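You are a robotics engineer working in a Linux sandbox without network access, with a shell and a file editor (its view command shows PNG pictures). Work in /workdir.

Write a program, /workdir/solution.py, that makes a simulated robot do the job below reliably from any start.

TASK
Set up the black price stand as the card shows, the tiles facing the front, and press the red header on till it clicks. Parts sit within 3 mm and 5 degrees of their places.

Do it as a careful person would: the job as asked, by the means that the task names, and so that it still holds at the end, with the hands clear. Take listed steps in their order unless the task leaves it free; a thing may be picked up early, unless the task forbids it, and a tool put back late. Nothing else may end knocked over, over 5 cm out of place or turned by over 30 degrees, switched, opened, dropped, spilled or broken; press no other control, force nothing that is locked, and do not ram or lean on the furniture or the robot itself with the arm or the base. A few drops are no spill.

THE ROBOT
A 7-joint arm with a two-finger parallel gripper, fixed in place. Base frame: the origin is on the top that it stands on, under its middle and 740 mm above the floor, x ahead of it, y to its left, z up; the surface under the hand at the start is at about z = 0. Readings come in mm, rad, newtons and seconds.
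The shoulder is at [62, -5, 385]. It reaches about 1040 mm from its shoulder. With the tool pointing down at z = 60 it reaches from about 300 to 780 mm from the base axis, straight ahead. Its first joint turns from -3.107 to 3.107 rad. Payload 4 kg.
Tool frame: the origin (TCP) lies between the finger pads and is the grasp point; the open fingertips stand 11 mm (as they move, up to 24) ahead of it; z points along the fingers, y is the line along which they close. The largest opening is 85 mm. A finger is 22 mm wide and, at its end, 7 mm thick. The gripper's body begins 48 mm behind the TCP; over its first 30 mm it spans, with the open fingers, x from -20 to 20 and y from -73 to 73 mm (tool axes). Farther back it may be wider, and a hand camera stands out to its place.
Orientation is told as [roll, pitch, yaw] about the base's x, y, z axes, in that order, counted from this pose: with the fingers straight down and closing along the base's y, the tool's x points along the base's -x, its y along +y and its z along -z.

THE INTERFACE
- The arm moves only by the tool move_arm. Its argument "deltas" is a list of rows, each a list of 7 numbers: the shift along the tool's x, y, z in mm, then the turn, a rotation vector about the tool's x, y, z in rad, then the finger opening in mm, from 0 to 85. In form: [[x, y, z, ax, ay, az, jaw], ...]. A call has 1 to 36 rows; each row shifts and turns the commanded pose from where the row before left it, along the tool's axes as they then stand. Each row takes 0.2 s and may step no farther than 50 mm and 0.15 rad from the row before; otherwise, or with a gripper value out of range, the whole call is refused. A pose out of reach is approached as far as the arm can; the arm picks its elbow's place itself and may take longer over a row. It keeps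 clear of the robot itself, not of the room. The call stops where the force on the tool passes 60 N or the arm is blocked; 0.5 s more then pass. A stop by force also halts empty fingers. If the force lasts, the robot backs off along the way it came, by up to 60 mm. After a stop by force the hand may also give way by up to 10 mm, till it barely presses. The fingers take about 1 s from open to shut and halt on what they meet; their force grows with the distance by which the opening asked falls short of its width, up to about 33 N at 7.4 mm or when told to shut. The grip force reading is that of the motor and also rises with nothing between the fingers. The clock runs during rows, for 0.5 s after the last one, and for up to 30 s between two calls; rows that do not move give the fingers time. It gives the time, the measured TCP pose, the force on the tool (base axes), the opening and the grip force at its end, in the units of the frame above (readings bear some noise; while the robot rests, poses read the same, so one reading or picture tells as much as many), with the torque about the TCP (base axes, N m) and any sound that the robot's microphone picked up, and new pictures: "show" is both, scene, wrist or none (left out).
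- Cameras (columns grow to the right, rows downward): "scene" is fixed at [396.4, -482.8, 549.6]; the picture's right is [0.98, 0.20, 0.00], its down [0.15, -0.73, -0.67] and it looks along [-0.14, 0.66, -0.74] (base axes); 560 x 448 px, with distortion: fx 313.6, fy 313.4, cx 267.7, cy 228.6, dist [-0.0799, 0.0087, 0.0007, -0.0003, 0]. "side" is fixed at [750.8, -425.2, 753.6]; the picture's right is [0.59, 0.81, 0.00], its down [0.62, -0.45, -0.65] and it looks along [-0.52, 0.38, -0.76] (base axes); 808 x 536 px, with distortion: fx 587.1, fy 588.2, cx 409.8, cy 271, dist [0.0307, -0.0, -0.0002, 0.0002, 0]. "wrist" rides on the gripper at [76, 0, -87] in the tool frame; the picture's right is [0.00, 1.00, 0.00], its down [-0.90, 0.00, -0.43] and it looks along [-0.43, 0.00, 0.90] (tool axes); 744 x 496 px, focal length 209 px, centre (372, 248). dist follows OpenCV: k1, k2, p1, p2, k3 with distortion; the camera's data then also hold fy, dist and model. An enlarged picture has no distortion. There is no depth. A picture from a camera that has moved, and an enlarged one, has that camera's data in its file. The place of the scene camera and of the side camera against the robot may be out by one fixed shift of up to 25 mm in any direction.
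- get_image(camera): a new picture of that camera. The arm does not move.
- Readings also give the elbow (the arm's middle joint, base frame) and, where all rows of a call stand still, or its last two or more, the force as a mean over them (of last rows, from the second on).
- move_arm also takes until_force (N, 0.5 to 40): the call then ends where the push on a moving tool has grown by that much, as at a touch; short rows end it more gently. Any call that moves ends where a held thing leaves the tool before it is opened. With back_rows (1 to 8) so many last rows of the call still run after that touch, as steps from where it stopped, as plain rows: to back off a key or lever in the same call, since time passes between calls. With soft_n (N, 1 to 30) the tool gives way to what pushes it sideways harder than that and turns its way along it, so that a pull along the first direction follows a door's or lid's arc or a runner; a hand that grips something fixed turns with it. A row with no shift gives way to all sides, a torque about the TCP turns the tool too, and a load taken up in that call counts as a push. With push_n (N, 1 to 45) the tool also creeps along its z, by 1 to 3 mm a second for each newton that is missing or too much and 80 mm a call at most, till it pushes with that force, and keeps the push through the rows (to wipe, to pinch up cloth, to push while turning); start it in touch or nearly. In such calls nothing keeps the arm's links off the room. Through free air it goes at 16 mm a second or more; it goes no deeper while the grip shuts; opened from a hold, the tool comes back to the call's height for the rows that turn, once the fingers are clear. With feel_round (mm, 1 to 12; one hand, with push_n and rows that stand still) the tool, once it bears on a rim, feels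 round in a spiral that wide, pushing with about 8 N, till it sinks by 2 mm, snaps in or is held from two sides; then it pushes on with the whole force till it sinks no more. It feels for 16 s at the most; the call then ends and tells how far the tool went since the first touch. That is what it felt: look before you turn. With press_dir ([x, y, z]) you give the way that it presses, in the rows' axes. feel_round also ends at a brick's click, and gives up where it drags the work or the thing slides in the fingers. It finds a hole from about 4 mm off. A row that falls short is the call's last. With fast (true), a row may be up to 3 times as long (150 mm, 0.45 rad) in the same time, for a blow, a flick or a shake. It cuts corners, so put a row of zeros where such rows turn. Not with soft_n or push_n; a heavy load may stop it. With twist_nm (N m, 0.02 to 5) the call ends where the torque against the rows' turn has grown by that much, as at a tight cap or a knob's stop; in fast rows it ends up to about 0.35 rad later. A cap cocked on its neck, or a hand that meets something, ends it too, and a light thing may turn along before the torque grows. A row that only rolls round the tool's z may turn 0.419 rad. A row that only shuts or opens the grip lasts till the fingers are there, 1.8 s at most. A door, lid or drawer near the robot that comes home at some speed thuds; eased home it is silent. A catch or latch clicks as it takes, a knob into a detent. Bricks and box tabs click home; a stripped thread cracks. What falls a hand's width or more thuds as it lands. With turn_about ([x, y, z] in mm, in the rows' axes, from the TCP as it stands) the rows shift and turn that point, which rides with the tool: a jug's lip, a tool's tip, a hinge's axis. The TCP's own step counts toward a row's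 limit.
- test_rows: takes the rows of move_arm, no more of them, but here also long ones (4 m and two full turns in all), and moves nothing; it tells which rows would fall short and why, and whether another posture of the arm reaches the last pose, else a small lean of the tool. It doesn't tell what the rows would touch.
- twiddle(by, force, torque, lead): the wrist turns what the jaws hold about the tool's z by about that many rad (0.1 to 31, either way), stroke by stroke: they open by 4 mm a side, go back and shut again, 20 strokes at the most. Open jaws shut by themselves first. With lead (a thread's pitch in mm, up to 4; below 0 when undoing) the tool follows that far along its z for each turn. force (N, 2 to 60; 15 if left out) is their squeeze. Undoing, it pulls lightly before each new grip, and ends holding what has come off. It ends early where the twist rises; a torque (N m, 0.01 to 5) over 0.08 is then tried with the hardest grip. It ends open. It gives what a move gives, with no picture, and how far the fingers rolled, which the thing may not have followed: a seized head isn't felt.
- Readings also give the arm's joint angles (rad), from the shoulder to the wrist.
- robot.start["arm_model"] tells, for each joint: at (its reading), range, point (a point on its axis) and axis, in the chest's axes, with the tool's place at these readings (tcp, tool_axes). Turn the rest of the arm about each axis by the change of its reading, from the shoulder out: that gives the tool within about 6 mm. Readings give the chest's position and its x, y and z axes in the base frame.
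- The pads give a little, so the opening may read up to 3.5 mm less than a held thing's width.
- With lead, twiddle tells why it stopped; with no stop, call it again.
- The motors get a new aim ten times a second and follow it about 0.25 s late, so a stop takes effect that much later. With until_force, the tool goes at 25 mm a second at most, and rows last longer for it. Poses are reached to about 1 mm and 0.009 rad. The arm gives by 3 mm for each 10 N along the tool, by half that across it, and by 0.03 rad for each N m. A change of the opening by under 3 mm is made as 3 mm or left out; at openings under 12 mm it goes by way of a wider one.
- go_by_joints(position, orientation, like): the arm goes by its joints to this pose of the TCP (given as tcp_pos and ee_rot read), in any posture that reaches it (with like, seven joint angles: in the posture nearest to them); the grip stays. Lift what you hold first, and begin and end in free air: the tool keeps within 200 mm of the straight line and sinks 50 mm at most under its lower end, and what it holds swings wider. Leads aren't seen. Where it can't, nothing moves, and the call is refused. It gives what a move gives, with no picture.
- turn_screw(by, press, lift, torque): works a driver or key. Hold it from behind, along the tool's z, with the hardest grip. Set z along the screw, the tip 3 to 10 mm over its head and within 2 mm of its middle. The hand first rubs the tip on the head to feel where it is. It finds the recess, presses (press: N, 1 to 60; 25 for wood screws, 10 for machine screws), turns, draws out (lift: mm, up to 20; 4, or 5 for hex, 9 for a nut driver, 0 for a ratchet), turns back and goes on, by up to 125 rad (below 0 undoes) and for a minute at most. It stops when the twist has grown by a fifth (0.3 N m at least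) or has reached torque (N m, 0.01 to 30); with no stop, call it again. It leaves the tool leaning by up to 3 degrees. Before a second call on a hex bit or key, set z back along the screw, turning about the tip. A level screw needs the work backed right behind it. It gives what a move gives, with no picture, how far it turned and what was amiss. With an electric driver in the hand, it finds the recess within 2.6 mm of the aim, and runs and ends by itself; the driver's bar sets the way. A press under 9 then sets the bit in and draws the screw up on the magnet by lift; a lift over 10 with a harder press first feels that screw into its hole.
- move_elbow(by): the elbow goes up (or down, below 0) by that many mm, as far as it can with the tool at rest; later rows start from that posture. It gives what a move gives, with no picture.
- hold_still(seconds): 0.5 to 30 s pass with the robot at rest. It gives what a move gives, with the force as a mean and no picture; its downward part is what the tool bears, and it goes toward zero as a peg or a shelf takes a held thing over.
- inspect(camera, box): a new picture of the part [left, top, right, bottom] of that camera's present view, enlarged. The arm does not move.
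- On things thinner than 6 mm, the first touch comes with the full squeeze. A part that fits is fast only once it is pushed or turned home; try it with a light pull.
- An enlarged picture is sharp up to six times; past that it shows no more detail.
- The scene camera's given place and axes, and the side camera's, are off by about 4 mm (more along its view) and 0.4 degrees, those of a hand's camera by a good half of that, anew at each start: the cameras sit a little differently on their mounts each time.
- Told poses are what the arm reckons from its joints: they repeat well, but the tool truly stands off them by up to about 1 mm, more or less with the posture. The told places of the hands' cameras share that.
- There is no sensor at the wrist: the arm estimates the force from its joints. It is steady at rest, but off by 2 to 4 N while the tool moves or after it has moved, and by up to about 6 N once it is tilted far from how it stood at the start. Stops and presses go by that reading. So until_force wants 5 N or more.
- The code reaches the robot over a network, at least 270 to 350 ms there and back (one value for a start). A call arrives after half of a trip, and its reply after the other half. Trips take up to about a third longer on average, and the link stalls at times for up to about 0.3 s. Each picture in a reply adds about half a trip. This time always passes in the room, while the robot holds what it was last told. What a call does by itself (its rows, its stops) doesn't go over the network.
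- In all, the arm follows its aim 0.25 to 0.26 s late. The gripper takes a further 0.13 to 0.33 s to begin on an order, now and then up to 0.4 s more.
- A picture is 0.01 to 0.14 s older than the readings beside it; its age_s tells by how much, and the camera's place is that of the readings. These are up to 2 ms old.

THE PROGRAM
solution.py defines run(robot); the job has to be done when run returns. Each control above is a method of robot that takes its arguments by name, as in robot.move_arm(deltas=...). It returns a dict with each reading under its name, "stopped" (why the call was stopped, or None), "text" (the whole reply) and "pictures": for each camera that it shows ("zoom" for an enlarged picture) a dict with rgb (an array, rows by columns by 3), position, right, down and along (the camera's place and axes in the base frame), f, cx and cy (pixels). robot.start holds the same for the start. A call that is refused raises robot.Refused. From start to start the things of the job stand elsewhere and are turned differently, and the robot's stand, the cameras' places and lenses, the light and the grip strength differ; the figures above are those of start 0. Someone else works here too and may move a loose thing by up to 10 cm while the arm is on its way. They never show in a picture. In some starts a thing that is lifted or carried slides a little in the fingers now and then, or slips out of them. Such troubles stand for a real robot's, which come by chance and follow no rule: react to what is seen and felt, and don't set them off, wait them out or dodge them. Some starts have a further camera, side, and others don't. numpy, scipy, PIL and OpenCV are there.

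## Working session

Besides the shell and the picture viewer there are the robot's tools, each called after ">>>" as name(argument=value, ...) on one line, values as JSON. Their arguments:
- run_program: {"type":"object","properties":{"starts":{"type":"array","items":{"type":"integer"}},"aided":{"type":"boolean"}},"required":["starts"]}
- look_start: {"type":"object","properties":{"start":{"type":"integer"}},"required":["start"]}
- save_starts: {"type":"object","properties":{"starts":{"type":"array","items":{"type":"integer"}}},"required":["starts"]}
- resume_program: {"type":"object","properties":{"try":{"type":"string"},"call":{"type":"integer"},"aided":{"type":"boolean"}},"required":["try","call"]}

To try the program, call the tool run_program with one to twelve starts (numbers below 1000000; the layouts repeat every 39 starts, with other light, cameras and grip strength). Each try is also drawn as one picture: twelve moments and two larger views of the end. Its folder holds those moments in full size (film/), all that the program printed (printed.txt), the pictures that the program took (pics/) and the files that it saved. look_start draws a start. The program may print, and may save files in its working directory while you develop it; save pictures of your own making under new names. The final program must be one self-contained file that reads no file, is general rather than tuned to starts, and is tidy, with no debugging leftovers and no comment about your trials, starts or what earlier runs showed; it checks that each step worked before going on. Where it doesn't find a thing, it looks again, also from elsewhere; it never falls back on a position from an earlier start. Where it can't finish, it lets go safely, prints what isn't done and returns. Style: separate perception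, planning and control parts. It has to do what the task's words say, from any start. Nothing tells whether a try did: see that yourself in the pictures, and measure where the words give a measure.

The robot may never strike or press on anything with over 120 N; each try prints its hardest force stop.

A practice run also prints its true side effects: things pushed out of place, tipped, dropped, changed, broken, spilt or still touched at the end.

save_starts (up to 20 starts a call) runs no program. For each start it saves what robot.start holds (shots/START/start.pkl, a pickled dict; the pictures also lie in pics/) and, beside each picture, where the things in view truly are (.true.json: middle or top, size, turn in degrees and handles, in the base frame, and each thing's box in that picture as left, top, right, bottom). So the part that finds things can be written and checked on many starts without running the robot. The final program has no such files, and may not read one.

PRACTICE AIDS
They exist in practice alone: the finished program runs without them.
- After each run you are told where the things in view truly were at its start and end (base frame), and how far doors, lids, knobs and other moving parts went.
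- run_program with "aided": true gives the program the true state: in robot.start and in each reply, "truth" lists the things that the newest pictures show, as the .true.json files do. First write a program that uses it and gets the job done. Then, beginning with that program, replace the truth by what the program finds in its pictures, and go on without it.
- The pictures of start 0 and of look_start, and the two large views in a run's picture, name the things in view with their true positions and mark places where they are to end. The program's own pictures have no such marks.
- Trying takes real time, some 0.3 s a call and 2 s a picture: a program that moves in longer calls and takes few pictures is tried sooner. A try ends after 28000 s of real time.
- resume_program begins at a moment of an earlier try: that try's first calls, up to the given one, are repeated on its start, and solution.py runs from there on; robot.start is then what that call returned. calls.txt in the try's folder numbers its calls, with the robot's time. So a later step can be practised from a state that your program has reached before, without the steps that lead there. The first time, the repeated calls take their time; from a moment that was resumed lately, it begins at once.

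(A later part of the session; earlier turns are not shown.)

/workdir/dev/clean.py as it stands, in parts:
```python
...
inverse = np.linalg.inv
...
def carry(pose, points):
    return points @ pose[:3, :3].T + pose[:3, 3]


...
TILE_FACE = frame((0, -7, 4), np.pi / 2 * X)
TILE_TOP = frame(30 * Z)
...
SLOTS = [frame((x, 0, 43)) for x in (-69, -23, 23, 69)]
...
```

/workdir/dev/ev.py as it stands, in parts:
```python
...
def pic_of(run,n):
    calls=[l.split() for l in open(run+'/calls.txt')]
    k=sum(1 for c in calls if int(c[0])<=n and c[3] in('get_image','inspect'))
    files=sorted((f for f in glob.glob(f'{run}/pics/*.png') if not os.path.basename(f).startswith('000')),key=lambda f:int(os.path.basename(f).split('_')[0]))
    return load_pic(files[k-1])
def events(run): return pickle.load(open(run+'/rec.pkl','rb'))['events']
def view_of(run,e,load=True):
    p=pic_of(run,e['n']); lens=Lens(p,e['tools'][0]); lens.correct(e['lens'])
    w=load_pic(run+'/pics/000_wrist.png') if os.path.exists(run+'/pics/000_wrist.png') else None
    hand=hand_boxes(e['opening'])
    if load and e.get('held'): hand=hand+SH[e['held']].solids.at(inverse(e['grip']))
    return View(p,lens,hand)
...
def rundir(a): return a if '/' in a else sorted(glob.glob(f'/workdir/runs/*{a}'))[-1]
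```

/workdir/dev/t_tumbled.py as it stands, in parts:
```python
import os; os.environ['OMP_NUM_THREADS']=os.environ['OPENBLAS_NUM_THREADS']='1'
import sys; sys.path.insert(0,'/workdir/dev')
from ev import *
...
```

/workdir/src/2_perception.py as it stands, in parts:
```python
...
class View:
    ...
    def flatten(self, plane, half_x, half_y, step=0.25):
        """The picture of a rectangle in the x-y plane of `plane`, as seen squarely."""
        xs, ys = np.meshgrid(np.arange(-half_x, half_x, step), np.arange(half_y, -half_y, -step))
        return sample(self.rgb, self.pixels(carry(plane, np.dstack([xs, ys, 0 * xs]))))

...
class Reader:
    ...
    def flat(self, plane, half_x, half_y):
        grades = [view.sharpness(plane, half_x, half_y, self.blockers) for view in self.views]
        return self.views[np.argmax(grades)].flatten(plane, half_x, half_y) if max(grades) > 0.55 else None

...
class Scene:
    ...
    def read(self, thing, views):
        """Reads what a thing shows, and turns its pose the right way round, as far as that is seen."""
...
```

```bash
cd /workdir && cut -c1-220 runs/041_start215/trace.txt | head -230
```

```text
[  1]     move_arm {} [366.7 400.7 400.4] F [-1.3  1.4 -1.6] w 85.1  
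[  1]         off [-1.2  0.3  0.4] [0. 0. 0.]
[  2]     go_by_joints {} [244.1 332.6 420.1] F [-1.2  2.2  0.8] w 85.1  
[  2]         off [-0.23  0.3   0.1 ] [ 0.29 -0.11  0.13]
[  4]     go_by_joints {} [244.2 332.3 420. ] F [-0.2  0.4  0.2] w 85.1  
[  4]         off [-0.13 -0.    0.  ] [-0.15  0.08  0.07]
[  6]     go_by_joints {} [244.4 332.1 419.6] F [-1.3  1.6 -0.1] w 85.1  
[  6]         off [ 0.07 -0.2  -0.4 ] [ 0.01 -0.13  0.06]
[  7] candidates card (522.5 543.7 0.0 y-96.0 t0.0)
[  8]     go_by_joints {} [420.8 554.  260. ] F [-0.1  0.5  0.8] w 85.1  
[  8]         off [0.44 0.07 0.  ] [-0.12 -0.1   0.12]
[  9] settle card True (530.7 541.8 0.8 y-95.8 t0.4) m0.90/125 tw[ 8.19 -1.89  0.79  0.2   0.32  0.12] err[-3.9 1.3 -132.2 y0.2 tilt0] lens [0. 0. 0.] [0. 0. 0.]
[  9] read card True (530.7 541.8 0.8 y-95.8 t0.4)
[  9] candidates tile holder (289.1 147.9 -0.0 y-82.4 t0.0) (190.8 702.3 0.0 y62.3 t0.0) (187.0 716.5 0.0 y-27.0 t0.0) (194.9 722.7 -0.0 y50.9 t0.0)
[ 10]     go_by_joints {} [197.1 227.2 339.9] F [-1.6  1.1 -0.4] w 85.1  
[ 10]         off [-0.03 -0.52 -0.1 ] [-0.07 -0.28  0.21]
[ 12]     go_by_joints {} [354.8 157.1 189.9] F [-2.1  1.4  0.9] w 85.1  
[ 12]         off [ 0.22  0.11 -0.1 ] [-0.11  0.04  0.16]
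[ 13] settle tile holder True (294.2 145.0 0.0 y-82.3 t0.2) m1.00/345 tw[-0.03 -0.1   0.   -0.    0.    0.12] err[-0.9 0.4 0.0 y-0.3 tilt0] lens [-1.37 -3.65 -1.98] [ 0.1  -0.15 -0.19]
[ 13] read tile holder True (294.2 145.0 0.0 y-82.3 t0.2)
[ 13] candidates tile holder (188.1 709.5 0.0 y63.0 t0.0) (184.7 719.9 -0.0 y-27.1 t0.0) (184.4 707.1 0.0 y-92.5 t0.0) (190.4 735.8 -0.0 y75.2 t0.0)
[ 14]     go_by_joints {} [292.  567.3 189.8] F [-0.9 -1.2 -0.6] w 85.1  
[ 14]         off [-0.39 -0.3  -0.2 ] [-0.18  0.14  0.26]
[ 16]     go_by_joints {} [ 99.7 633.8 189.4] F [-1.   1.   0.6] w 85.1  
[ 16]         off [-0.3   0.08 -0.6 ] [-0.14  0.15  0.09]
[ 17] settle tile holder True (187.5 709.0 0.0 y63.4 t0.0) m0.99/357 tw[-0.53 -0.51  0.01  0.    0.    0.42] err[-0.2 -1.8 0.0 y0.4 tilt0] lens [-2.28 -3.91 -1.86] [ 0.06 -0.   -0.25]
[ 17] read tile holder True (187.5 709.0 0.0 y63.4 t0.0)
[ 17] candidates header (349.1 488.6 18.0 y-85.5 t0.0) (349.1 488.7 18.0 y-85.5 t0.0) (356.5 490.6 11.0 y-85.7 t90.0)
[ 18]     go_by_joints {} [201.7 398.  190.3] F [-1.7  1.3 -0.1] w 85.1  
[ 18]         off [0.35 0.18 0.3 ] [-0.03  0.11  0.02]
[ 20]     go_by_joints {} [341.6 485.6 189.7] F [-2.5  2.4  0.1] w 85.1  
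[ 20]         off [ 0.15 -0.45 -0.3 ] [0.21 0.02 0.19]
[ 21] settle header True (349.7 488.6 18.0 y-85.6 t0.0) m1.00/134 tw[ 0.58  0.02 -0.02  0.   -0.   -0.09] err[-1.6 -0.2 -0.0 y0.4 tilt0] lens [-2.02 -3.59 -1.64] [ 0.11 -0.04 -0.2 ]
[ 21] read header True (349.7 488.6 18.0 y-85.6 t0.0)
[ 21] candidates stand (248.4 458.5 -0.0 y-87.1 t0.0) (246.9 487.8 0.0 y-87.0 t0.0) (249.9 429.1 -0.0 y-87.0 t0.0)
[ 22]     go_by_joints {} [213.4 406.5 190.5] F [ 1.2  1.1 -1.8] w 85.1  
[ 22]         off [0.2 0.1 0.5] [-0.16 -0.02 -0.08]
[ 24]     go_by_joints {} [311.  460.5 189.4] F [-2.3  1.5  1.1] w 85.1  
[ 24]         off [ 0.07  0.5  -0.6 ] [ 0.27 -0.1   0.07]
[ 25] settle stand True (248.5 458.3 -0.1 y-87.1 t0.0) m0.96/290 tw[ 0.06 -0.2  -0.06  0.    0.    0.01] err[-1.3 -0.5 -0.1 y-0.1 tilt0] lens [-2.   -3.94 -2.1 ] [ 0.02 -0.04 -0.18]
[ 25] read stand True (248.5 458.3 -0.1 y-87.1 t0.0)
[ 25] likeness [[0.97, -0.08, -0.18], [0.99, 0.98, 0.47], [0.98, 0.62, 0.62], [0.99, 0.97, 0.49]]
[ 25] move tile (249.8 175.2 39.2 y-82.3 t0.2) -> (249.6 435.3 42.9 y-87.1 t0.0) w14 lean 0/0 grip [-0.    0.   21.48]
[ 26]     move_arm {} [310.7 460.3 189.7] F [-2.3  2.3  0.4] w 29.9  
[ 27]     go_by_joints {} [250.4 174.6 135.6] F [-0.6  0.9  0.4] w 29.9  
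[ 27]         off [ 0.41 -0.24 -0.06] [ 0.21 -0.05  0.14]
[ 28] confirm tile holder True (293.8 145.2 0.5 y-82.2 t0.1) m0.99/138 tw[-0.42  0.21  0.49 -0.06 -0.01  0.06] err[-1.2 -0.0 0.5 y-0.2 tilt0]
[ 28] confirm tile True (249.2 175.9 39.5 y-82.3 t0.1) m1.00/26 tw[-0.05  0.38  0.   -0.   -0.   -0.02] err[-1.9 -0.5 0.5 y-0.3 tilt0]
[ 29]     move_arm {'until_force': 10.0} [249.  176.   91.3] F [-0.1  0.6  0.5] w 29.9  
[ 29]         off [-0.23  0.08  0.36] [-0.04 -0.12  0.05]
[ 30] confirm tile holder True (293.8 145.1 0.3 y-82.2 t0.0) m0.98/112 tw[-0.01 -0.12  0.26  0.03 -0.01  0.  ] err[-1.1 -0.1 0.3 y-0.2 tilt0]
[ 30] confirm tile True (249.3 175.0 39.3 y-82.3 t0.0) m1.00/26 tw[ 0.09 -0.66  0.    0.01 -0.   -0.01] err[-1.1 -0.5 0.3 y-0.3 tilt0]
[ 31]     move_arm {'until_force': 10.0} [249.1 175.   60.8] F [-0.3  1.6  1.4] w 29.9  
[ 31]         off [-0.21 -0.    0.05] [-0.13 -0.12  0.05]
[ 32]     move_arm {} [249.3 175.1  61. ] F [0.  1.6 1.5] w 14.1  
[ 33]     move_arm {} [249.1 173.8 123. ] F [-0.7  0.5 -0.6] w 24.0  
[ 34]     move_arm {} [249.1 173.8 122.5] F [-0.4  0.1 -0.5] w 26.8  
[ 35]     hold_still {'seconds': 1.0} [249.1 173.8 122.5] F [-0.5  0.1 -0.5] w 26.8  
[ 36]     move_arm {} [249.9 174.1 162.9] F [-1.   0.  -0.8] w 26.8  
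[ 36]         off [ 0.8  0.3 -0.1] [0. 0. 0.]
[ 37]     move_arm {} [249.8 174.2 162.5] F [-1.2  0.  -1. ] w 0.0  
[ 37] LET FALL lift (249.8 174.2 162.5 y97.7 t179.8)
[ 37] RECOVER the tile slipped out of the fingers
[ 38]     move_arm {} [249.8 174.2 162.5] F [-1.2  0.1 -1. ] w 29.9  
[ 40]     go_by_joints {} [248.  236.  189.8] F [-0.7  1.5 -0.3] w 29.9  
[ 40]         off [ 0.07 -0.05 -0.2 ] [-0.06  0.1   0.16]
[ 42]     go_by_joints {} [268.4 114.7 340.1] F [-2.   1.9 -1.2] w 29.9  
[ 42]         off [ 0.33 -0.21  0.1 ] [-0.09 -0.09 -0.05]
[ 44]     go_by_joints {} [311.8 172.  189.6] F [-3.  -0.1  1.3] w 29.9  
[ 44]         off [ 0.05  0.66 -0.4 ] [-0.21  0.    0.28]
[ 45] tumbled tile (249.1 174.9 39.1 y97.5 t0.8)err[-0.8 0.2 0.1 y-0.5 tilt0] (250.0 165.1 48.4 y177.0 t90.3)err[9.0 -0.3 9.4 y79.0 tilt0] (247.7 181.9 40.7 y-84.6 t163.8)err[-8.0 -0.2 1.7 y-2.6 tilt0]
[ 46]     go_by_joints {} [306.5 197.9 190. ] F [-1.3  0.2 -0.7] w 29.9  
[ 46]         off [-0.24  0.24 -0.  ] [ 0.12 -0.01 -0.01]
[ 48]     go_by_joints {} [238.5 239.9 259.5] F [-1.5  0.4  0.1] w 29.9  
[ 48]         off [ 0.58 -0.16 -0.5 ] [-0.29 -0.01  0.04]
[ 49] settle tile True (247.9 174.7 38.7 y97.5 t2.8) m0.94/64 tw[-1.19 -0.12 -0.38  0.28  2.05  0.1 ] err[-0.9 -0.9 -0.3 y-0.5 tilt0] lens [-2.   -3.94 -2.1 ] [ 0.02 -0.04 -0.18]
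[ 49]    evidence [-0.44  0.    0.    0.93]
[ 49] read tile True (247.9 174.7 38.7 y-82.5 t2.8)
[ 49] move tile (247.9 174.7 38.7 y-82.5 t2.8) -> (249.6 435.3 42.9 y-87.1 t0.0) w14 lean 3/0 grip [-0.    0.   21.48]
[ 50]     move_arm {} [238.4 240.  259.5] F [-1.4  0.4  0.1] w 29.9  
[ 51]     go_by_joints {} [252.1 172.9 134.8] F [-2.2  0.4  0.6] w 29.9  
[ 51]         off [-0.29 -0.51 -0.29] [0.04 0.3  0.08]
[ 52] confirm tile True (247.9 175.7 38.8 y-83.6 t2.7) m0.89/27 tw[-0.09  1.01  0.06  0.   -0.06 -1.11] err[-1.9 -0.9 -0.2 y-1.6 tilt0]
[ 53]     move_arm {'until_force': 10.0} [250.3 175.1  90.3] F [-1.1  1.1  0.5] w 29.9  
[ 53]         off [0.14 0.11 0.1 ] [ 0.22 -0.13  0.27]
[ 54] confirm tile True (247.8 176.0 38.9 y-83.7 t2.6) m0.85/27 tw[-0.06  0.25  0.11  0.   -0.05 -0.09] err[-2.1 -0.9 -0.1 y-1.7 tilt0]
[ 55]     move_arm {'until_force': 10.0} [248.7 175.1  60.1] F [0.  1.1 2.2] w 29.9  
[ 55]         off [-0.04 -0.58 -0.25] [ 0.07  0.13 -0.16]
[ 56]     move_arm {} [249.2 175.3  60.3] F [0.6 1.6 1.8] w 14.1  
[ 57]     move_arm {'until_force': 15.0} [248.7 175.6 157.7] F [-0.9  0.4 -1.5] w 14.1  
[ 57]         off [-0.04 -0.08  0.59] [ 0.08  0.02 -0.1 ]
[ 58] in_hand tile moved [ 0.79 -0.32  0.91] 0.6 wide: m1.00/24 tw[-0.72  0.01  0.47 -0.07 -0.57  0.  ] err[-1.5 -0.3 1.2 y0.3 tilt2]
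[ 58]   put tile (247.7 176.3 136.3 y-83.8 t2.7) -> (249.6 435.3 42.9 y-87.1 t0.0) w14 lean 3/1 grip [-0.13 -0.2  20.17]
[ 59]     go_by_joints {} [248.7 175.9 180. ] F [-0.3  0.4 -0.1] w 14.1  
[ 59]         off [ 0.07  0.14 -0.  ] [-0.01 -0.01  0.13]
[ 60]     go_by_joints {} [249.5 435.6 155.1] F [ 0.2 -0.3 -1.1] w 14.1  
[ 60]         off [ 0.07  0.16 -0.07] [0.16 0.18 0.08]
[ 61] in_hand tile moved [-0.06 -0.84  0.25] 0.1 wide: m1.00/24 tw[ 0.16 -0.03 -0.21  0.02 -0.06 -0.  ] err[-1.6 -0.1 1.2 y0.0 tilt0]
[ 62] confirm stand True (248.6 458.1 -0.1 y-87.1 t0.0) m1.00/74 tw[ 0.11 -0.21 -0.08 -0.   -0.01 -0.04] err[-1.1 -0.4 -0.1 y-0.1 tilt0]
[ 63]     move_arm {'until_force': 15.0} [249.6 435.1  85.1] F [-0.2  2.2  0.3] w 14.1  
[ 63]         off [ 0.1  -0.03  0.33] [0.08 0.15 0.14]
[ 64] confirm stand True (248.8 458.6 -0.1 y-87.1 t0.0) m1.00/59 tw[ 0.24  0.54 -0.08  0.02  0.    0.05] err[-1.6 -0.1 -0.1 y-0.1 tilt0]
[ 65]     move_arm {'until_force': 15.0} [250.5 435.3  82.7] F [-1.   1.9 -0.3] w 14.1  
[ 65]         off [ 0.73 -0.36 -0.07] [0.07 0.14 0.1 ]
[ 66]     move_arm {'until_force': 10.0} [250.  435.9  64. ] F [-2.   0.8  1.5] w 14.1 STOP stopped in row 18: the force on the tool changed by as much as was asked; the commanded pose now lies on the row's line, as far 
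[ 66]         off [ 0.23  0.24 14.23] [0.18 0.14 0.1 ]
[ 67]     move_arm {} [250.  435.9  63.9] F [-2.   1.2  0.8] w 29.9  
[ 68]     move_arm {'until_force': 10.0} [250.1 434.9 139.3] F [-1.   1.1 -1.8] w 29.9  
[ 68]         off [-0.49  0.32  0.31] [0. 0. 0.]
[ 69] confirm stand True (248.5 458.3 -0.0 y-87.2 t0.1) m0.99/122 tw[-0.28 -0.36 -0.05  0.01 -0.05 -0.08] err[-1.3 -0.4 -0.0 y-0.2 tilt0]
[ 69] confirm tile True (249.6 435.2 43.0 y-87.1 t0.1) m1.00/26 tw[-0.07 -0.11  0.    0.    0.    0.1 ] err[-1.2 -0.4 -0.0 y-0.1 tilt0]
[ 69] move tile (338.3 114.8 39.2 y-82.2 t0.0) -> (251.9 389.3 42.9 y-87.2 t0.1) w14 lean 0/0 grip [-0.    0.   26.48]
[ 70]     move_arm {} [250.1 435.  139.1] F [-0.9  1.1 -1.9] w 29.9  
[ 71]     go_by_joints {} [338.  114.5 140.7] F [-0.6  3.3 -0.5] w 29.9  
[ 71]         off [-0.25 -0.22 -0.03] [ 0.17  0.27 -0.09]
[ 72] confirm tile holder True (291.6 144.9 0.3 y-81.8 t0.2) m1.00/113 tw[-2.16 -0.16  0.28 -0.04  0.16  0.46] err[-0.9 -0.2 0.3 y0.2 tilt0]
[ 72] confirm tile True (336.4 115.4 39.2 y-81.8 t0.2) m1.00/26 tw[-0.06  0.43  0.   -0.   -0.   -0.06] err[-1.5 -0.4 0.2 y0.2 tilt0]
[ 73]     move_arm {'until_force': 10.0} [336.5 115.1  95.8] F [-0.9  0.9  0.4] w 29.9  
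[ 73]         off [-0.07 -0.38  0.15] [0.22 0.16 0.02]
[ 74] confirm tile holder True (291.7 144.8 0.1 y-81.8 t0.2) m1.00/107 tw[ 0.1  -0.07  0.07 -0.09  0.16 -0.  ] err[-0.9 -0.1 0.1 y0.2 tilt0]
[ 74] confirm tile True (336.5 115.4 39.0 y-81.8 t0.2) m1.00/26 tw[ 0.01 -0.04  0.    0.   -0.    0.04] err[-1.4 -0.3 -0.0 y0.2 tilt0]
[ 75]     move_arm {'until_force': 10.0} [336.2 115.4  65.5] F [-0.4  0.   0.1] w 29.9  
[ 75]         off [-0.39 -0.01  0.03] [0.27 0.16 0.1 ]
[ 76]     move_arm {} [336.2 115.3  65.4] F [-0.2  0.1  0.2] w 14.1  
[ 77]     move_arm {'until_force': 15.0} [335.8 115.3 161.7] F [-1.5  1.8  0.1] w 14.1  
[ 77]         off [-0.79 -0.11  0.18] [ 0.27  0.16 -0.01]
[ 78] in_hand tile moved [0.   0.35 1.45] 0.2 wide: m1.00/24 tw[-0.13  0.02  0.2  -0.09  0.57  0.  ] err[-1.3 0.2 0.7 y0.2 tilt0]
[ 78]   put tile (335.7 115.3 135.3 y-81.8 t0.3) -> (251.9 389.3 42.9 y-87.2 t0.1) w14 lean 0/0 grip [-0.25 -0.18 25.48]
[ 79]     go_by_joints {} [335.  114.8 180.1] F [-0.8  0.8 -1.8] w 14.1  
[ 79]         off [-0.17 -0.43  0.1 ] [ 0.09 -0.18 -0.06]
[ 80]     go_by_joints {} [251.5 389.8 160.4] F [ 0.6 -0.5 -1.7] w 14.1  
[ 80]         off [-0.2   0.23 -0.09] [0.07 0.08 0.39]
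[ 81] in_hand tile moved [-0.04 -0.45  0.31] 0.1 wide: m1.00/24 tw[-0.14 -0.02  0.23 -0.02  0.38  0.  ] err[-1.7 -0.7 1.2 y0.2 tilt0]
[ 82] confirm stand True (248.5 458.3 -0.1 y-87.1 t0.1) m1.00/88 tw[-0.01  0.07 -0.07 -0.05 -0.05  0.04] err[-1.4 -0.4 -0.1 y-0.1 tilt0]
[ 83]     move_arm {} [250.8 388.2 129.9] F [-1.   1.4  0.6] w 24.0  
[ 84]     move_arm {} [252.  388.4 129.6] F [-0.8  1.  -0.6] w 26.8  
[ 85]     hold_still {'seconds': 1.0} [252.  388.4 129.6] F [-1.   1.  -0.7] w 26.8  
[ 86]     move_arm {} [252.  388.4 129.5] F [-0.9  1.  -0.6] w 0.0  
[ 86] LET FALL hover (252.0 388.4 129.5 y92.8 t179.6)
[ 86] RECOVER the tile slipped out of the fingers
[ 87]     move_arm {} [252.  388.4 129.5] F [-1.   1.  -0.6] w 29.9  
[ 88]     move_arm {'until_force': 20} [252.5 388.7 150.3] F [-0.3  1.  -1.4] w 29.9  
[ 88]         off [0.41 0.4  0.3 ] [0. 0. 0.]
[ 89]     move_arm {'until_force': 20} [252.4 388.4 149.8] F [-0.3  1.  -1.2] w 29.9  
[ 89]         off [ 0.31  0.1  -0.2 ] [0. 0. 0.]
[ 91]     go_by_joints {} [250.7 450.5 189.8] F [ 0.5 -0.2 -0.1] w 29.9  
[ 91]         off [ 0.26  0.3  -0.2 ] [-0.17 -0.11 -0.21]
[ 93]     go_by_joints {} [313.8 226.1 189.9] F [-0.7  1.   0.9] w 29.9  
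[ 93]         off [ 0.16  0.39 -0.1 ] [-0.23 -0.01 -0.18]
[ 95]     go_by_joints {} [314.1 384.9 190. ] F [-1.9  1.1  0.4] w 29.9  
[ 95]         off [-0.15 -0.59 -0.  ] [0.16 0.05 0.12]
[ 96] tumbled tile (222.1 396.6 35.4 y-95.6 t89.3)err[-0.5 -1.0 0.4 y-0.6 tilt90] (261.2 444.8 50.5 y-177.4 t88.6)err[-9.2 11.6 7.5 y89.6 tilt0] (249.2 392.9 64.7 y-95.6 t4.2)err[0.8 26.3 29.7 y-0.6 tilt90]
[ 97]     go_by_joints {} [194.3 340.4 189.6] F [0.7 0.8 0.1] w 29.9  
[ 97]         off [ 0.27  0.16 -0.4 ] [-0.1   0.06  0.05]
[ 99]     go_by_joints {} [283.6 406.1 189.6] F [-2.   1.2  1.1] w 29.9  
[ 99]         off [ 0.27  0.32 -0.4 ] [0.07 0.19 0.22]
[100] settle tile True (222.3 396.8 35.3 y-95.1 t89.6) m0.99/69 tw[ 0.24  0.26 -0.11 -0.82  0.34  0.54] err[-0.8 -0.8 0.3 y-0.1 tilt90] lens [-2.   -3.94 -2.1 ] [ 0.02 -0.04 -0.18]
[100]    evidence [-1.   -0.5  -1.21 -0.5 ]
[100] read tile False (222.3 396.8 35.3 y-95.1 t89.6)
[101]     go_by_joints {} [218.2 334.1 189.7] F [ 1.2  1.6 -0.4] w 29.9  
[101]         off [-0.22  0.06 -0.3 ] [-0.    0.   -0.12]
[102] settle tile True (222.5 397.0 34.9 y-94.7 t90.8) m0.95/103 tw[ 0.22  0.14 -0.35  1.66  1.13  0.34] err[-0.9 -0.6 -0.1 y0.3 tilt90] lens [-2.   -3.94 -2.1 ] [ 0.02 -0.04 -0.18]
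[102]    evidence [-0.5 -0.5 -1.   0. ]
[102] read tile True (222.5 397.0 34.9 y85.3 t90.8)
[102] move tile (222.5 397.0 34.9 y85.3 t90.8) -> (460.0 230.0 7.0 y0.0 t90.0) w40 lean 1/0 grip [  0.    24.64 -15.  ]
[103]     move_arm {} [218.2 334.1 189.6] F [ 1.1  1.6 -0.3] w 56.1  
[104]     go_by_joints {} [208.6 396.3 134.7] F [-1.8  1.2  0.6] w 56.1  
[104]         off [-0.3  -0.1  -0.08] [ 0.04 -0.16 -0.08]
[105] confirm tile True (223.1 396.5 35.5 y84.7 t90.9) m1.00/33 tw[ 0.57 -0.45  0.59 -0.    0.03 -0.54] err[-0.5 0.0 0.5 y-0.3 tilt90]
[106]     move_arm {'until_force': 10.0} [209.1 396.9  89.9] F [-0.9  2.3 -0.3] w 56.1  
[106]         off [ 0.2  -0.01 -0.49] [-0.13 -0.17 -0.06]
[107] confirm tile True (223.0 396.2 35.8 y84.6 t90.9) m1.00/35 tw[-0.08 -0.29  0.23 -0.01  0.01 -0.16] err[-0.2 -0.0 0.8 y-0.4 tilt90]
[108]     move_arm {'until_force': 10.0} [208.2 397.6  60.6] F [-0.6  1.7  1.7] w 56.1  
[108]         off [-0.22  0.39 -0.02] [-0.01 -0.2   0.1 ]
[109]     move_arm {} [208.2 397.3  60.2] F [-0.9  1.5  2.2] w 40.0  
[110]     move_arm {'until_force': 15.0} [207.9 396.8 137.8] F [-0.7  0.8 -2.8] w 40.0  
[110]         off [-0.52 -0.41  0.14] [-0.01 -0.26  0.1 ]
[111] in_hand tile moved [ 0.27 -0.43  0.2 ] 0.1 wide: m1.00/27 tw[ 0.05 -0.06 -0.04 -0.06 -0.52  0.07] err[-1.1 -0.2 0.9 y0.6 tilt90]
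[111]   put tile (222.7 395.8 113.4 y84.7 t90.9) -> (460.0 230.0 7.0 y90.0 t90.0) w40 lean 1/0 grip [  0.4   24.69 -16.  ]
[112]     go_by_joints {} [207.5 397.  180.2] F [-1.2  1.4 -1. ] w 40.0  
[112]         off [-0.4  -0.08  0.2 ] [-0.14  0.06  0.13]
[113]     go_by_joints {} [444.  229.8 136.5] F [-1.4  2.2 -0.9] w 40.0  
[113]         off [-0.   -0.6  -0.19] [-0.07 -0.07 -0.05]
[114] in_hand tile moved [ 0.97  1.29 -0.44] 0.1 wide: m0.89/27 tw[-1.09 -0.49  1.82 -0.04 -1.36  0.01] err[-0.3 1.6 1.1 y0.1 tilt91]
[115]     move_arm {'until_force': 15.0} [443.2 230.2  52.8] F [-1.2  0.1  0.4] w 40.0  
[115]         off [-0.21 -0.36 -0.01] [-0.13 -0.18 -0.01]
[116]     move_arm {'until_force': 15.0} [443.4 230.4  51. ] F [-1.1  0.4  0.2] w 40.0  
[116]         off [-0.01 -0.16  0.19] [-0.13 -0.18 -0.01]
[117]     move_arm {'until_force': 10.0} [443.9 230.4  32.5] F [-2.2 -0.3  2.2] w 40.0 STOP stopped in row 17: the force on the tool changed by as much as was asked; the commanded pose now lies on the row's line, as far 
[117]         off [ 0.49 -0.16 14.69] [0.15 0.1  0.1 ]
[118]     move_arm {} [443.9 230.3  32.5] F [-1.9 -0.3  1.2] w 56.1  
[119]     move_arm {'until_force': 10.0} [442.8 230.  107.2] F [-1.2  0.8  0. ] w 56.1  
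[119]         off [-1.1  -0.03 -0.3 ] [0. 0. 0.]
[120] confirm tile True (458.9 231.1 7.7 y90.0 t90.0) m1.00/35 tw[-1.12  1.14  0.73  0.    0.03  0.02] err[-1.1 -0.1 0.7 y0.0 tilt90]
[120] move tile (458.9 231.1 7.7 y90.0 t90.0) -> (460.0 230.0 30.0 y-135.0 t0.0) w40 lean 30/60 grip [ 0.   21.34 12.32]
[121]     move_arm {} [442.9 230.  107.1] F [-1.2  0.8  0.1] w 56.1  
[122]     go_by_joints {} [508.3 230.9  94.1] F [-1.9  0.5  0.9] w 56.1  
[122]         off [-0.44 -0.26  0.11] [ 0.1  -0.23  0.01]
[123] confirm tile True (459.0 231.1 7.7 y90.1 t89.9) m1.00/35 tw[ 0.14 -0.03  0.68  0.   -0.05  0.04] err[-1.1 0.0 0.7 y0.1 tilt90]
[124]     move_arm {'until_force': 10.0} [486.6 231.1  55.1] F [-2.3  0.8  1. ] w 56.1  
[124]         off [ 0.3  -0.04  0.07] [ 0.09 -0.04  0.08]
[125] confirm tile True (459.4 231.2 7.6 y90.1 t89.9) m1.00/35 tw[ 0.39  0.09  0.62  0.   -0.07 -0.01] err[-1.2 0.4 0.6 y0.1 tilt90]
[126]     move_arm {'until_force': 10.0} [471.6 231.2  28.5] F [-2.1  1.5  1.3] w 56.1  
[126]         off [-0.1  -0.01 -0.47] [ 0.1  -0.02  0.1 ]
[127]     move_arm {} [472.  231.1  29. ] F [-2.   1.4  1.8] w 40.0  
[128]     move_arm {'until_force': 15.0} [471.7 231.2 133.4] F [-3.   0.7 -0.4] w 40.0  
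[128]         off [-0.   -0.01  0.01] [ 0.1  -0.13  0.1 ]
[129] in_hand tile moved [0.33 0.55 0.01] 0.2 wide: m1.00/25 tw[ 0.44 -0.03 -0.14 -0.02  0.36 -0.02] err[-0.5 1.1 0.6 y0.2 tilt90]
[129]   put tile (459.1 231.2 112.0 y90.1 t89.9) -> (460.0 230.0 30.0 y-135.0 t0.0) w40 lean 30/60 grip [ 0.26 21.26 12.13]
[130]     go_by_joints {} [535.9 153.9 197.1] F [-5.2  3.3  0.2] w 40.0  
[130]         off [-0.23  0.08 -0.31] [-0.18 -0.31 -0.02]
[131]     go_by_joints {} [474.8 215.2 147.4] F [-4.   2.7  0.9] w 40.0  
[131]         off [-0.05  0.42  0.27] [-0.02 -0.15 -0.02]
[132] in_hand tile moved [ 0.25  0.12 -0.39] 0.2 wide: m1.00/25 tw[-0.28 -0.   -0.6  -0.03  0.32 -0.01] err[0.7 -0.5 0.8 y-0.0 tilt180]
[133]     move_arm {'until_force': 15.0} [475.  214.7  64.2] F [-3.9  2.3  1.3] w 40.0  
[133]         off [ 0.06 -0.01  0.  ] [ 0.01 -0.03  0.06]
[134]     move_arm {'until_force': 15.0} [474.7 214.7  62. ] F [-3.6  3.3  1.3] w 40.0  
[134]         off [-0.24 -0.01 -0.2 ] [0.05 0.01 0.06]
[135]     move_arm {'until_force': 10.0} [475.1 214.8  43.4] F [-4.5  2.1  1.8] w 40.0 STOP stopped in row 19: the force on the tool changed by as much as was asked; the commanded pose now lies on the row's line, as far 
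[135]         off [ 0.16  0.09 14.2 ] [0.36 0.35 0.11]
[136]     move_arm {} [475.1 214.8  43.4] F [-4.3  1.9  0.4] w 56.1  
[137]     move_arm {'until_force': 10.0} [520.7 168.5  81.1] F [-4.3  2.7 -0.6] w 56.1  
[137]         off [-0.61 -0.45  0.45] [-0.49 -0.24 -0.05]
[138] confirm tile True (460.0 230.4 30.5 y-134.9 t0.1) m1.00/35 tw[-0.03  0.44  0.51  0.06  0.03  0.12] err[0.3 0.3 0.5 y0.1 tilt180]
[138] move tile (460.0 230.4 30.5 y-134.9 t0.1) -> (252.0 389.5 43.0 y-87.1 t0.1) w14 lean 0/0 grip [ 5.    0.   26.48]
[139]     move_arm {} [520.6 168.7  81.1] F [-4.3  2.8 -0.6] w 29.9  
[140]     go_by_joints {} [520.6 168.5 180.6] F [-4.3  2.6  0.6] w 29.9  
[140]         off [ 0.35 -0.6   0.6 ] [-0.1  -0.19 -0.07]
[141]     go_by_joints {} [456.3 226.9 132. ] F [-1.5  0.   0.2] w 29.9  
[141]         off [-0.19  0.11  0.01] [0.14 0.34 0.29]
```

```bash
cd /workdir && grep -nE "evidence|read|RECOVER|\] move |LET FALL|tumbled|settle" runs/041_start215/trace.txt | cut -c1-200 | sed -n 38,200p
```

```text
307:[190] read tile False (244.7 535.0 51.2 y110.8 t93.3)
310:[192] settle tile True (245.4 535.2 50.6 y128.7 t93.7) m0.95/85 tw[ 0.72  0.26 -0.67 -0.21 -1.58 -0.45] err[-9.2 -0.1 7.6 y35.7 tilt0] lens [-2.   -3.94 -2.1 ] [ 0.02 -0.04 -0.18]
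311:[192]    evidence [ 0.  -0.5 -0.5  0. ]
312:[192] read tile False (245.4 535.2 50.6 y128.7 t93.7)
315:[194] settle tile True (245.5 534.8 50.8 y123.4 t94.1) m0.93/110 tw[ 0.1  -0.39  0.25 -0.41  0.19 -0.33] err[-8.8 -0.0 7.8 y30.4 tilt0] lens [-2.   -3.94 -2.1 ] [ 0.02 -0.04 -0.18]
316:[194]    evidence [ 0.  -0.5 -0.5  0. ]
317:[194] read tile False (245.5 534.8 50.8 y123.4 t94.1)
320:[196] settle tile True (245.7 535.4 51.4 y130.7 t93.0) m0.84/141 tw[ 0.2   0.55  0.56  1.03  0.03 -0.65] err[-9.4 0.2 8.4 y37.7 tilt0] lens [-2.   -3.94 -2.1 ] [ 0.02 -0.04 -0.18]
321:[196]    evidence [ 0.  -0.5 -0.5  0. ]
322:[196] read tile False (245.7 535.4 51.4 y130.7 t93.0)
325:[198] settle tile True (245.8 535.6 51.5 y135.9 t92.7) m0.86/166 tw[ 0.04  0.25  0.1   0.33 -0.2  -0.48] err[-9.6 0.3 8.5 y42.9 tilt0] lens [-2.   -3.94 -2.1 ] [ 0.02 -0.04 -0.18]
326:[198]    evidence [ 0.  -0.5 -0.5  0. ]
327:[198] read tile False (245.8 535.6 51.5 y135.9 t92.7)
328:[198] move tile (245.8 535.6 51.5 y135.9 t92.7) -> (460.0 230.0 20.0 y135.0 t90.0) w14 lean 4/0 grip [ 21.48   0.   -15.  ]
356:[215] RECOVER the tile is not where it was
367:[224] tumbled tile (363.3 286.8 30.0 y-134.9 t180.0)err[-0.7 -0.3 -0.0 y0.1 tilt0] (358.0 292.2 32.0 y-135.0 t162.9)err[-0.9 -7.9 2.0 y0.0 tilt0]
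372:[228] settle tile True (363.1 286.7 29.8 y-136.4 t179.7) m0.99/90 tw[-0.22 -0.08 -0.18 -0.2  -0.18 -1.45] err[-0.5 -0.4 -0.2 y-1.4 tilt0] lens [-2.   -3.94 -2.1 ] [ 0.02 -0.04 -0.18]
373:[228]    evidence [-0.5   0.89 -1.07 -0.57]
374:[228] read tile True (363.1 286.7 29.8 y-136.4 t0.3)
375:[228] move tile (363.1 286.7 29.8 y-136.4 t0.3) -> (245.1 526.8 43.5 y-87.2 t0.0) w14 lean 0/0 grip [-0.    0.   21.48]
406:[247] move tile (168.8 759.4 39.5 y-116.7 t0.1) -> (247.3 481.0 42.9 y-87.2 t0.1) w14 lean 15/15 grip [ 0.56  0.   20.75]
429:[261] LET FALL carry (238.8 508.6 155.5 y89.7 t164.8)
430:[261] RECOVER the tile slipped out of the fingers
438:[269] tumbled tile (140.9 593.8 7.5 y-155.8 t91.5)err[0.7 -1.1 0.5 y0.2 tilt90] (245.3 488.6 39.6 y-91.6 t174.1)err[37.3 -2.6 -3.4 y-4.6 tilt0]
443:[273] settle tile True (141.4 593.8 7.0 y-156.0 t91.6) m1.00/90 tw[ 0.47  0.06 -0.49  1.06 -2.16 -0.24] err[0.2 -1.0 -0.0 y-0.0 tilt90] lens [-2.   -3.94 -2.1 ] [ 0.02 -0.04 -0.18]
444:[273]    evidence [-2.65  0.39 -1.19 -0.5 ]
445:[273] read tile True (141.4 593.8 7.0 y-156.0 t88.4)
446:[273] move tile (141.4 593.8 7.0 y-156.0 t88.4) -> (460.0 230.0 7.0 y90.0 t90.0) w40 lean 2/0 grip [ 0.   24.64 -0.  ]
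476:[291] move tile (460.3 230.6 7.8 y45.1 t90.0) -> (460.0 230.0 30.0 y-135.0 t0.0) w40 lean 30/60 grip [ 0.   21.34 12.32]
504:[308] move tile (459.4 230.8 30.7 y-134.7 t0.1) -> (247.3 481.0 42.9 y-87.2 t0.1) w14 lean 0/0 grip [ 5.    0.   26.48]
546:[331]    evidence [0.47 0.   0.   0.09]
547:[331] read tile True (249.2 435.4 42.7 y-88.0 t0.1)
548:[331]    evidence [-0.5  0.   0.  -0.5]
549:[331] read tile True (251.3 389.4 42.6 y-88.8 t0.1)
550:[331]    evidence [ 0.44  0.    0.   -0.55]
551:[331] read tile True (245.0 527.4 42.8 y-86.0 t0.1)
552:[331]    evidence [ 0.48  0.    0.   -0.61]
553:[331] read tile True (246.8 481.1 42.8 y-86.3 t0.1)
554:[331] move header (349.7 488.6 18.0 y-85.6 t0.0) -> (248.6 458.2 91.7 y-87.1 t0.1) w22 lean 0/0 grip [-0.    0.   16.24]
562:[336] RECOVER the header is not where it was
574:[345] tumbled header (333.6 585.1 18.0 y94.2 t0.0)err[-99.0 -9.5 0.0 y0.2 tilt0] (329.3 584.6 21.9 y94.2 t101.3)err[-98.9 -13.9 3.9 y0.2 tilt0]
579:[349] settle header True (333.3 585.5 18.0 y-85.7 t0.0) m0.99/134 tw[-0.32  0.48  0.03  0.   -0.    0.05] err[-99.5 -9.8 0.0 y0.3 tilt0] lens [-1.87 -3.96 -1.98] [ 0.02 -0.06 -0.19]
580:[349] read header True (333.3 585.5 18.0 y-85.7 t0.0)
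581:[349] move header (333.3 585.5 18.0 y-85.7 t0.0) -> (248.6 458.2 91.7 y-87.1 t0.1) w22 lean 0/0 grip [-0.    0.   16.24]
632:[379]    evidence [0 0 0 0]
633:[379] read tile True (249.1 435.5 43.7 y-88.0 t0.2)
634:[379]    evidence [0 0 0 0]
635:[379] read tile True (251.2 389.5 43.6 y-88.8 t0.2)
636:[379]    evidence [0 0 0 0]
637:[379] read tile True (244.9 527.6 43.8 y-86.0 t0.2)
638:[379]    evidence [0 0 0 0]
639:[379] read tile True (246.7 481.2 43.7 y-86.3 t0.2)
```

```bash
cd /workdir && ls runs/041_start215 | head; cat /tmp/sheet.py; python3 /tmp/sheet.py 041_start215 98 100 102
```

```text
calls.txt
film
film.png
pics
printed.txt
rec.pkl
solution.py
trace.txt
import sys, glob
from PIL import Image, ImageDraw
run, names = sys.argv[1], sys.argv[2:]
W,H=330,220; cols=4; rows=(len(names)+cols-1)//cols
S=Image.new('RGB',(W*cols,H*rows))
for i,n in enumerate(names):
    im=Image.open(glob.glob(f'runs/{run}/pics/{n}_*.png')[0]).convert('RGB'); im.thumbnail((W,H))
    ImageDraw.Draw(im).text((3,3),n,fill=(255,255,0)); S.paste(im,(W*(i%cols),H*(i//cols)))
S.save(f'/tmp/sheet_{run[-3:]}.png')Traceback (most recent call last):
  File "/tmp/sheet.py", line 7, in <module>
    im=Image.open(glob.glob(f'runs/{run}/pics/{n}_*.png')[0]).convert('RGB'); im.thumbnail((W,H))
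                  ~~~~~~~~~~~~~~~~~~~~~~~~~~~~~~~~~~~~~~~^^^
IndexError: list index out of range
```

```bash
cd /workdir && ls runs/041_start215/pics | head -20; cat > /tmp/sh2.py <<'E'
import sys; sys.path.insert(0,'/workdir/dev')
from ev import *
run=rundir(sys.argv[1]); ims=[]
for n in sys.argv[2:]:
    im=pic_of(run,int(n))['rgb'][...,::-1].copy(); im=cv2.resize(im,(496,330)); cv2.putText(im,n,(4,20),0,0.7,(0,255,255),2); ims.append(im)
while len(ims)%3: ims.append(ims[0]*0)
cv2.imwrite('/tmp/sh2.png',np.vstack([np.hstack(ims[i:i+3]) for i in range(0,len(ims),3)]))
E
python3 /tmp/sh2.py 041_start215 98 100 102 331 379 190
```

```text
000_scene.json
000_scene.png
000_side.json
000_side.png
000_wrist.json
000_wrist.png
003_wrist.json
003_wrist.png
006_wrist.json
006_wrist.png
009_wrist.json
009_wrist.png
012_zoom.json
012_zoom.png
015_zoom.json
015_zoom.png
018_zoom.json
018_zoom.png
020_zoom.json
020_zoom.png
```

View /tmp/sh2.png

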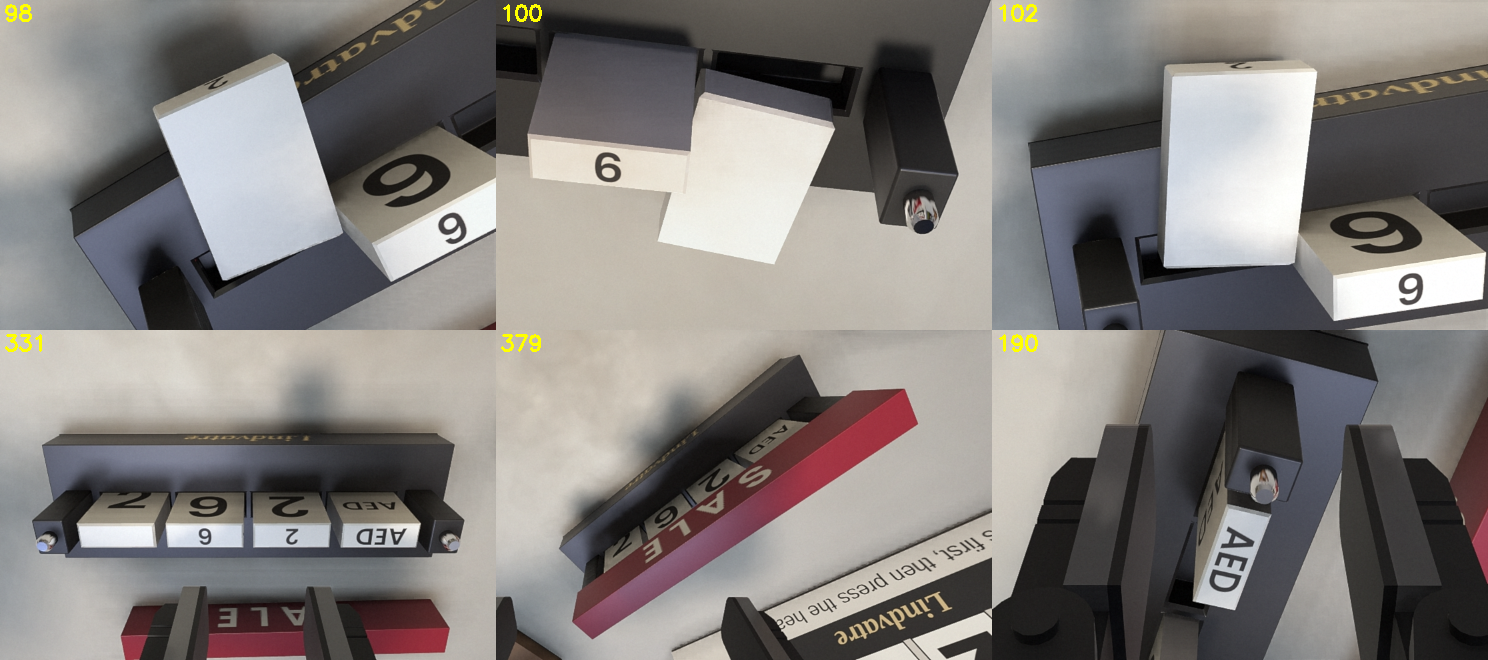

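```bash
cd /workdir && ls runs | cut -d_ -f1 | uniq -c | tail -14; python3 - <<'E'
import glob,re,numpy as np
rows=[]
for f in sorted(glob.glob('runs/0[34]*/trace.txt')):
    L=open(f).read().split('\n')
    for i,l in enumerate(L):
        m=re.search(r'evidence \[(.*)\]',l)
        if m:
            v=np.array(m.group(1).split(),float)
            prev=[x for x in L[:i] if 'evidence' not in x and 'read tile' not in x][-1]
            rows.append((f[5:17],l[:5],'settle' in prev,v))
P=[r for r in rows if not r[2] and np.abs(r[3]).max()>0]
print(len(P),'proofreads; best',np.percentile([r[3].max() for r in P],[0,1,5,50,100]),'margin',np.percentile([np.diff(sorted(r[3]))[-1] for r in P],[0,1,5,50]))
for r in P:
    if r[3][0]<0.35 or np.diff(sorted(r[3]))[-1]<0.2: print(r)
S=[r for r in rows if r[2]]
ok=[r for r in S if np.diff(sorted(r[3]))[-1]>0.12]
print(len(S),'studies',len(ok),'decided')
for r in ok:
    if r[3].max()<0.3 or np.diff(sorted(r[3]))[-1]<0.25: print(r)
E
```

```text
      1 028
     12 029
      2 030
     11 031
      4 032
      1 033
     12 034
     12 035
      1 036
      4 037
      8 038
     12 039
     12 040
      8 041
103 proofreads; best [0.   0.   0.   0.47 0.5 ] margin [0.   0.   0.   0.47]
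('032_start150', '[109]', False, array([-0.52,  0.  ,  0.  , -0.52]))
('037_start179', '[205]', False, array([-0.49,  0.  ,  0.  , -0.5 ]))
('037_start192', '[202]', False, array([-0.55,  0.  ,  0.  , -0.53]))
('038_start193', '[109]', False, array([-0.54,  0.  ,  0.  , -0.5 ]))
('041_start202', '[269]', False, array([-0.5,  0. ,  0. , -0.5]))
('041_start202', '[269]', False, array([-0.73,  0.  ,  0.  , -0.5 ]))
('041_start202', '[269]', False, array([-0.5,  0. ,  0. , -0.5]))
('041_start207', '[253]', False, array([-0.52,  0.  ,  0.  , -0.52]))
('041_start210', '[328]', False, array([-0.51,  0.  ,  0.  , -0.5 ]))
('041_start215', '[331]', False, array([-0.5,  0. ,  0. , -0.5]))
57 studies 46 decided
('041_start207', '[ 51]', True, array([ 0. , -1. , -0.5, -0.5]))
('041_start210', '[225]', True, array([-0.5, -0.5,  0. , -1. ]))
('041_start215', '[102]', True, array([-0.5, -0.5, -1. ,  0. ]))
```

```bash
cd /workdir && cat > /tmp/flat.py <<'E'
import sys; sys.path.insert(0,'/workdir/dev')
from ev import *
run=rundir('041_start215'); ims=[]
E=events(run)
for n in (331,379):
    es=[e for e in E if e['n']==n and e['kind']=='confirm']
    e=es[-1]; v=view_of(run,e)
    st=[p for k,p,a,b in e['things'] if k=='stand'][0]
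    print(n,carry(inverse(st),v.eye))
    row=[v.flatten(st@s@TILE_FACE,21,30) for s in SLOTS]
    for r in row:
        for z in (-23,-18,18,23): r[int((30+z)*4),:]=(255,0,0) if abs(z)==23 else (0,200,0)
    ims.append(np.hstack(row))
cv2.imwrite('/tmp/flat.png',np.vstack(ims)[...,::-1])
E
python3 /tmp/flat.py
```

```text
331 [ -0.61 -99.59 277.17]
379 [ -0.83 -99.46 276.73][ WARN:0@0.431] global loadsave.cpp:1063 imwrite_ Unsupported depth image for selected encoder is fallbacked to CV_8U.
```

View /tmp/flat.png

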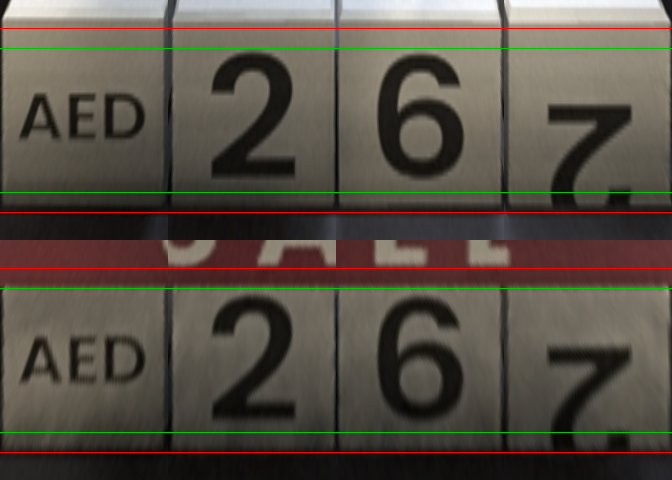

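```bash
cd /workdir && cat > /tmp/flat2.py <<'E'
import sys; sys.path.insert(0,'/workdir/dev')
from ev import *
ims=[]
for r,n in (('032_start150',109),('037_start179',205),('037_start192',202),('038_start193',109),('041_start202',269),('041_start207',253),('041_start210',328)):
    run=rundir(r); E=events(run)
    es=[e for e in E if e['n']==n and e['kind']=='confirm']
    e=es[-1]; v=view_of(run,e)
    st=[p for k,p,a,b in e['things'] if k=='stand'][0]
    tiles=[p for k,p,a,b in e['things'] if k=='tile' and np.linalg.norm(p[:3,3]-st[:3,3])<100 and p[2,3]>41]
    tiles.sort(key=lambda p:(inverse(st)@p)[0,3])
    print(r,carry(inverse(st),v.eye),[ (inverse(st)@p)[:3,3] for p in tiles])
    row=[np.vstack([v.flatten(p@TILE_TOP,21,10),v.flatten(p@TILE_FACE,21,26)]) for p in tiles[:4]]
    for r in row:
        for z in (-6.5,6.5): r[int((10+z)*4),:]=(255,0,0)
    ims.append(np.hstack(row))
ims.append(ims[0]*0)
cv2.imwrite('/tmp/flat.png',np.vstack([np.hstack(ims[i:i+2]) for i in range(0,8,2)])[...,::-1].astype(np.uint8))
E
python3 /tmp/flat2.py
```

```text
032_start150 [  -0.73 -169.62  238.85] [array([-69.08,  -0.64,  43.01]), array([-23.,  -0.,  43.]), array([23.48, -0.55, 43.01]), array([69.13, -0.42, 43.01])]
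037_start179 [  -1.01 -170.99  240.98] [array([-68.75,  -0.86,  43.01]), array([-23.15,  -0.72,  43.01]), array([23.  , -0.6 , 43.01]), array([69.,  0., 43.])]
037_start192 [   0.74 -168.9   241.24] [array([-68.54,  -0.42,  43.01]), array([-23.,   0.,  43.]), array([23.03, -0.53, 43.01]), array([68.78, -0.45, 43.01])]
038_start193 [  -0.57 -169.85  240.02] [array([-69.05,  -0.48,  43.01]), array([-23.,   0.,  43.]), array([23.45, -0.34, 43.  ]), array([68.72, -0.15, 43.01])]
041_start202 [  -0.52 -169.56  239.38] [array([-69.12,  -0.62,  43.01]), array([-23.,   0.,  43.]), array([22.94, -0.91, 43.  ]), array([69.01, -0.98, 43.01])]
041_start207 [  -0.69 -170.97  241.15] [array([-68.87,  -0.86,  43.01]), array([-23.,   0.,  43.]), array([22.75, -0.52, 43.  ]), array([69.04, -0.55, 43.01])]
041_start210 [   0.01 -168.89  240.58] [array([-68.74,  -0.82,  43.01]), array([-23.,   0.,  43.]), array([22.85, -0.78, 43.01]), array([68.73, -0.48, 43.01])]
```

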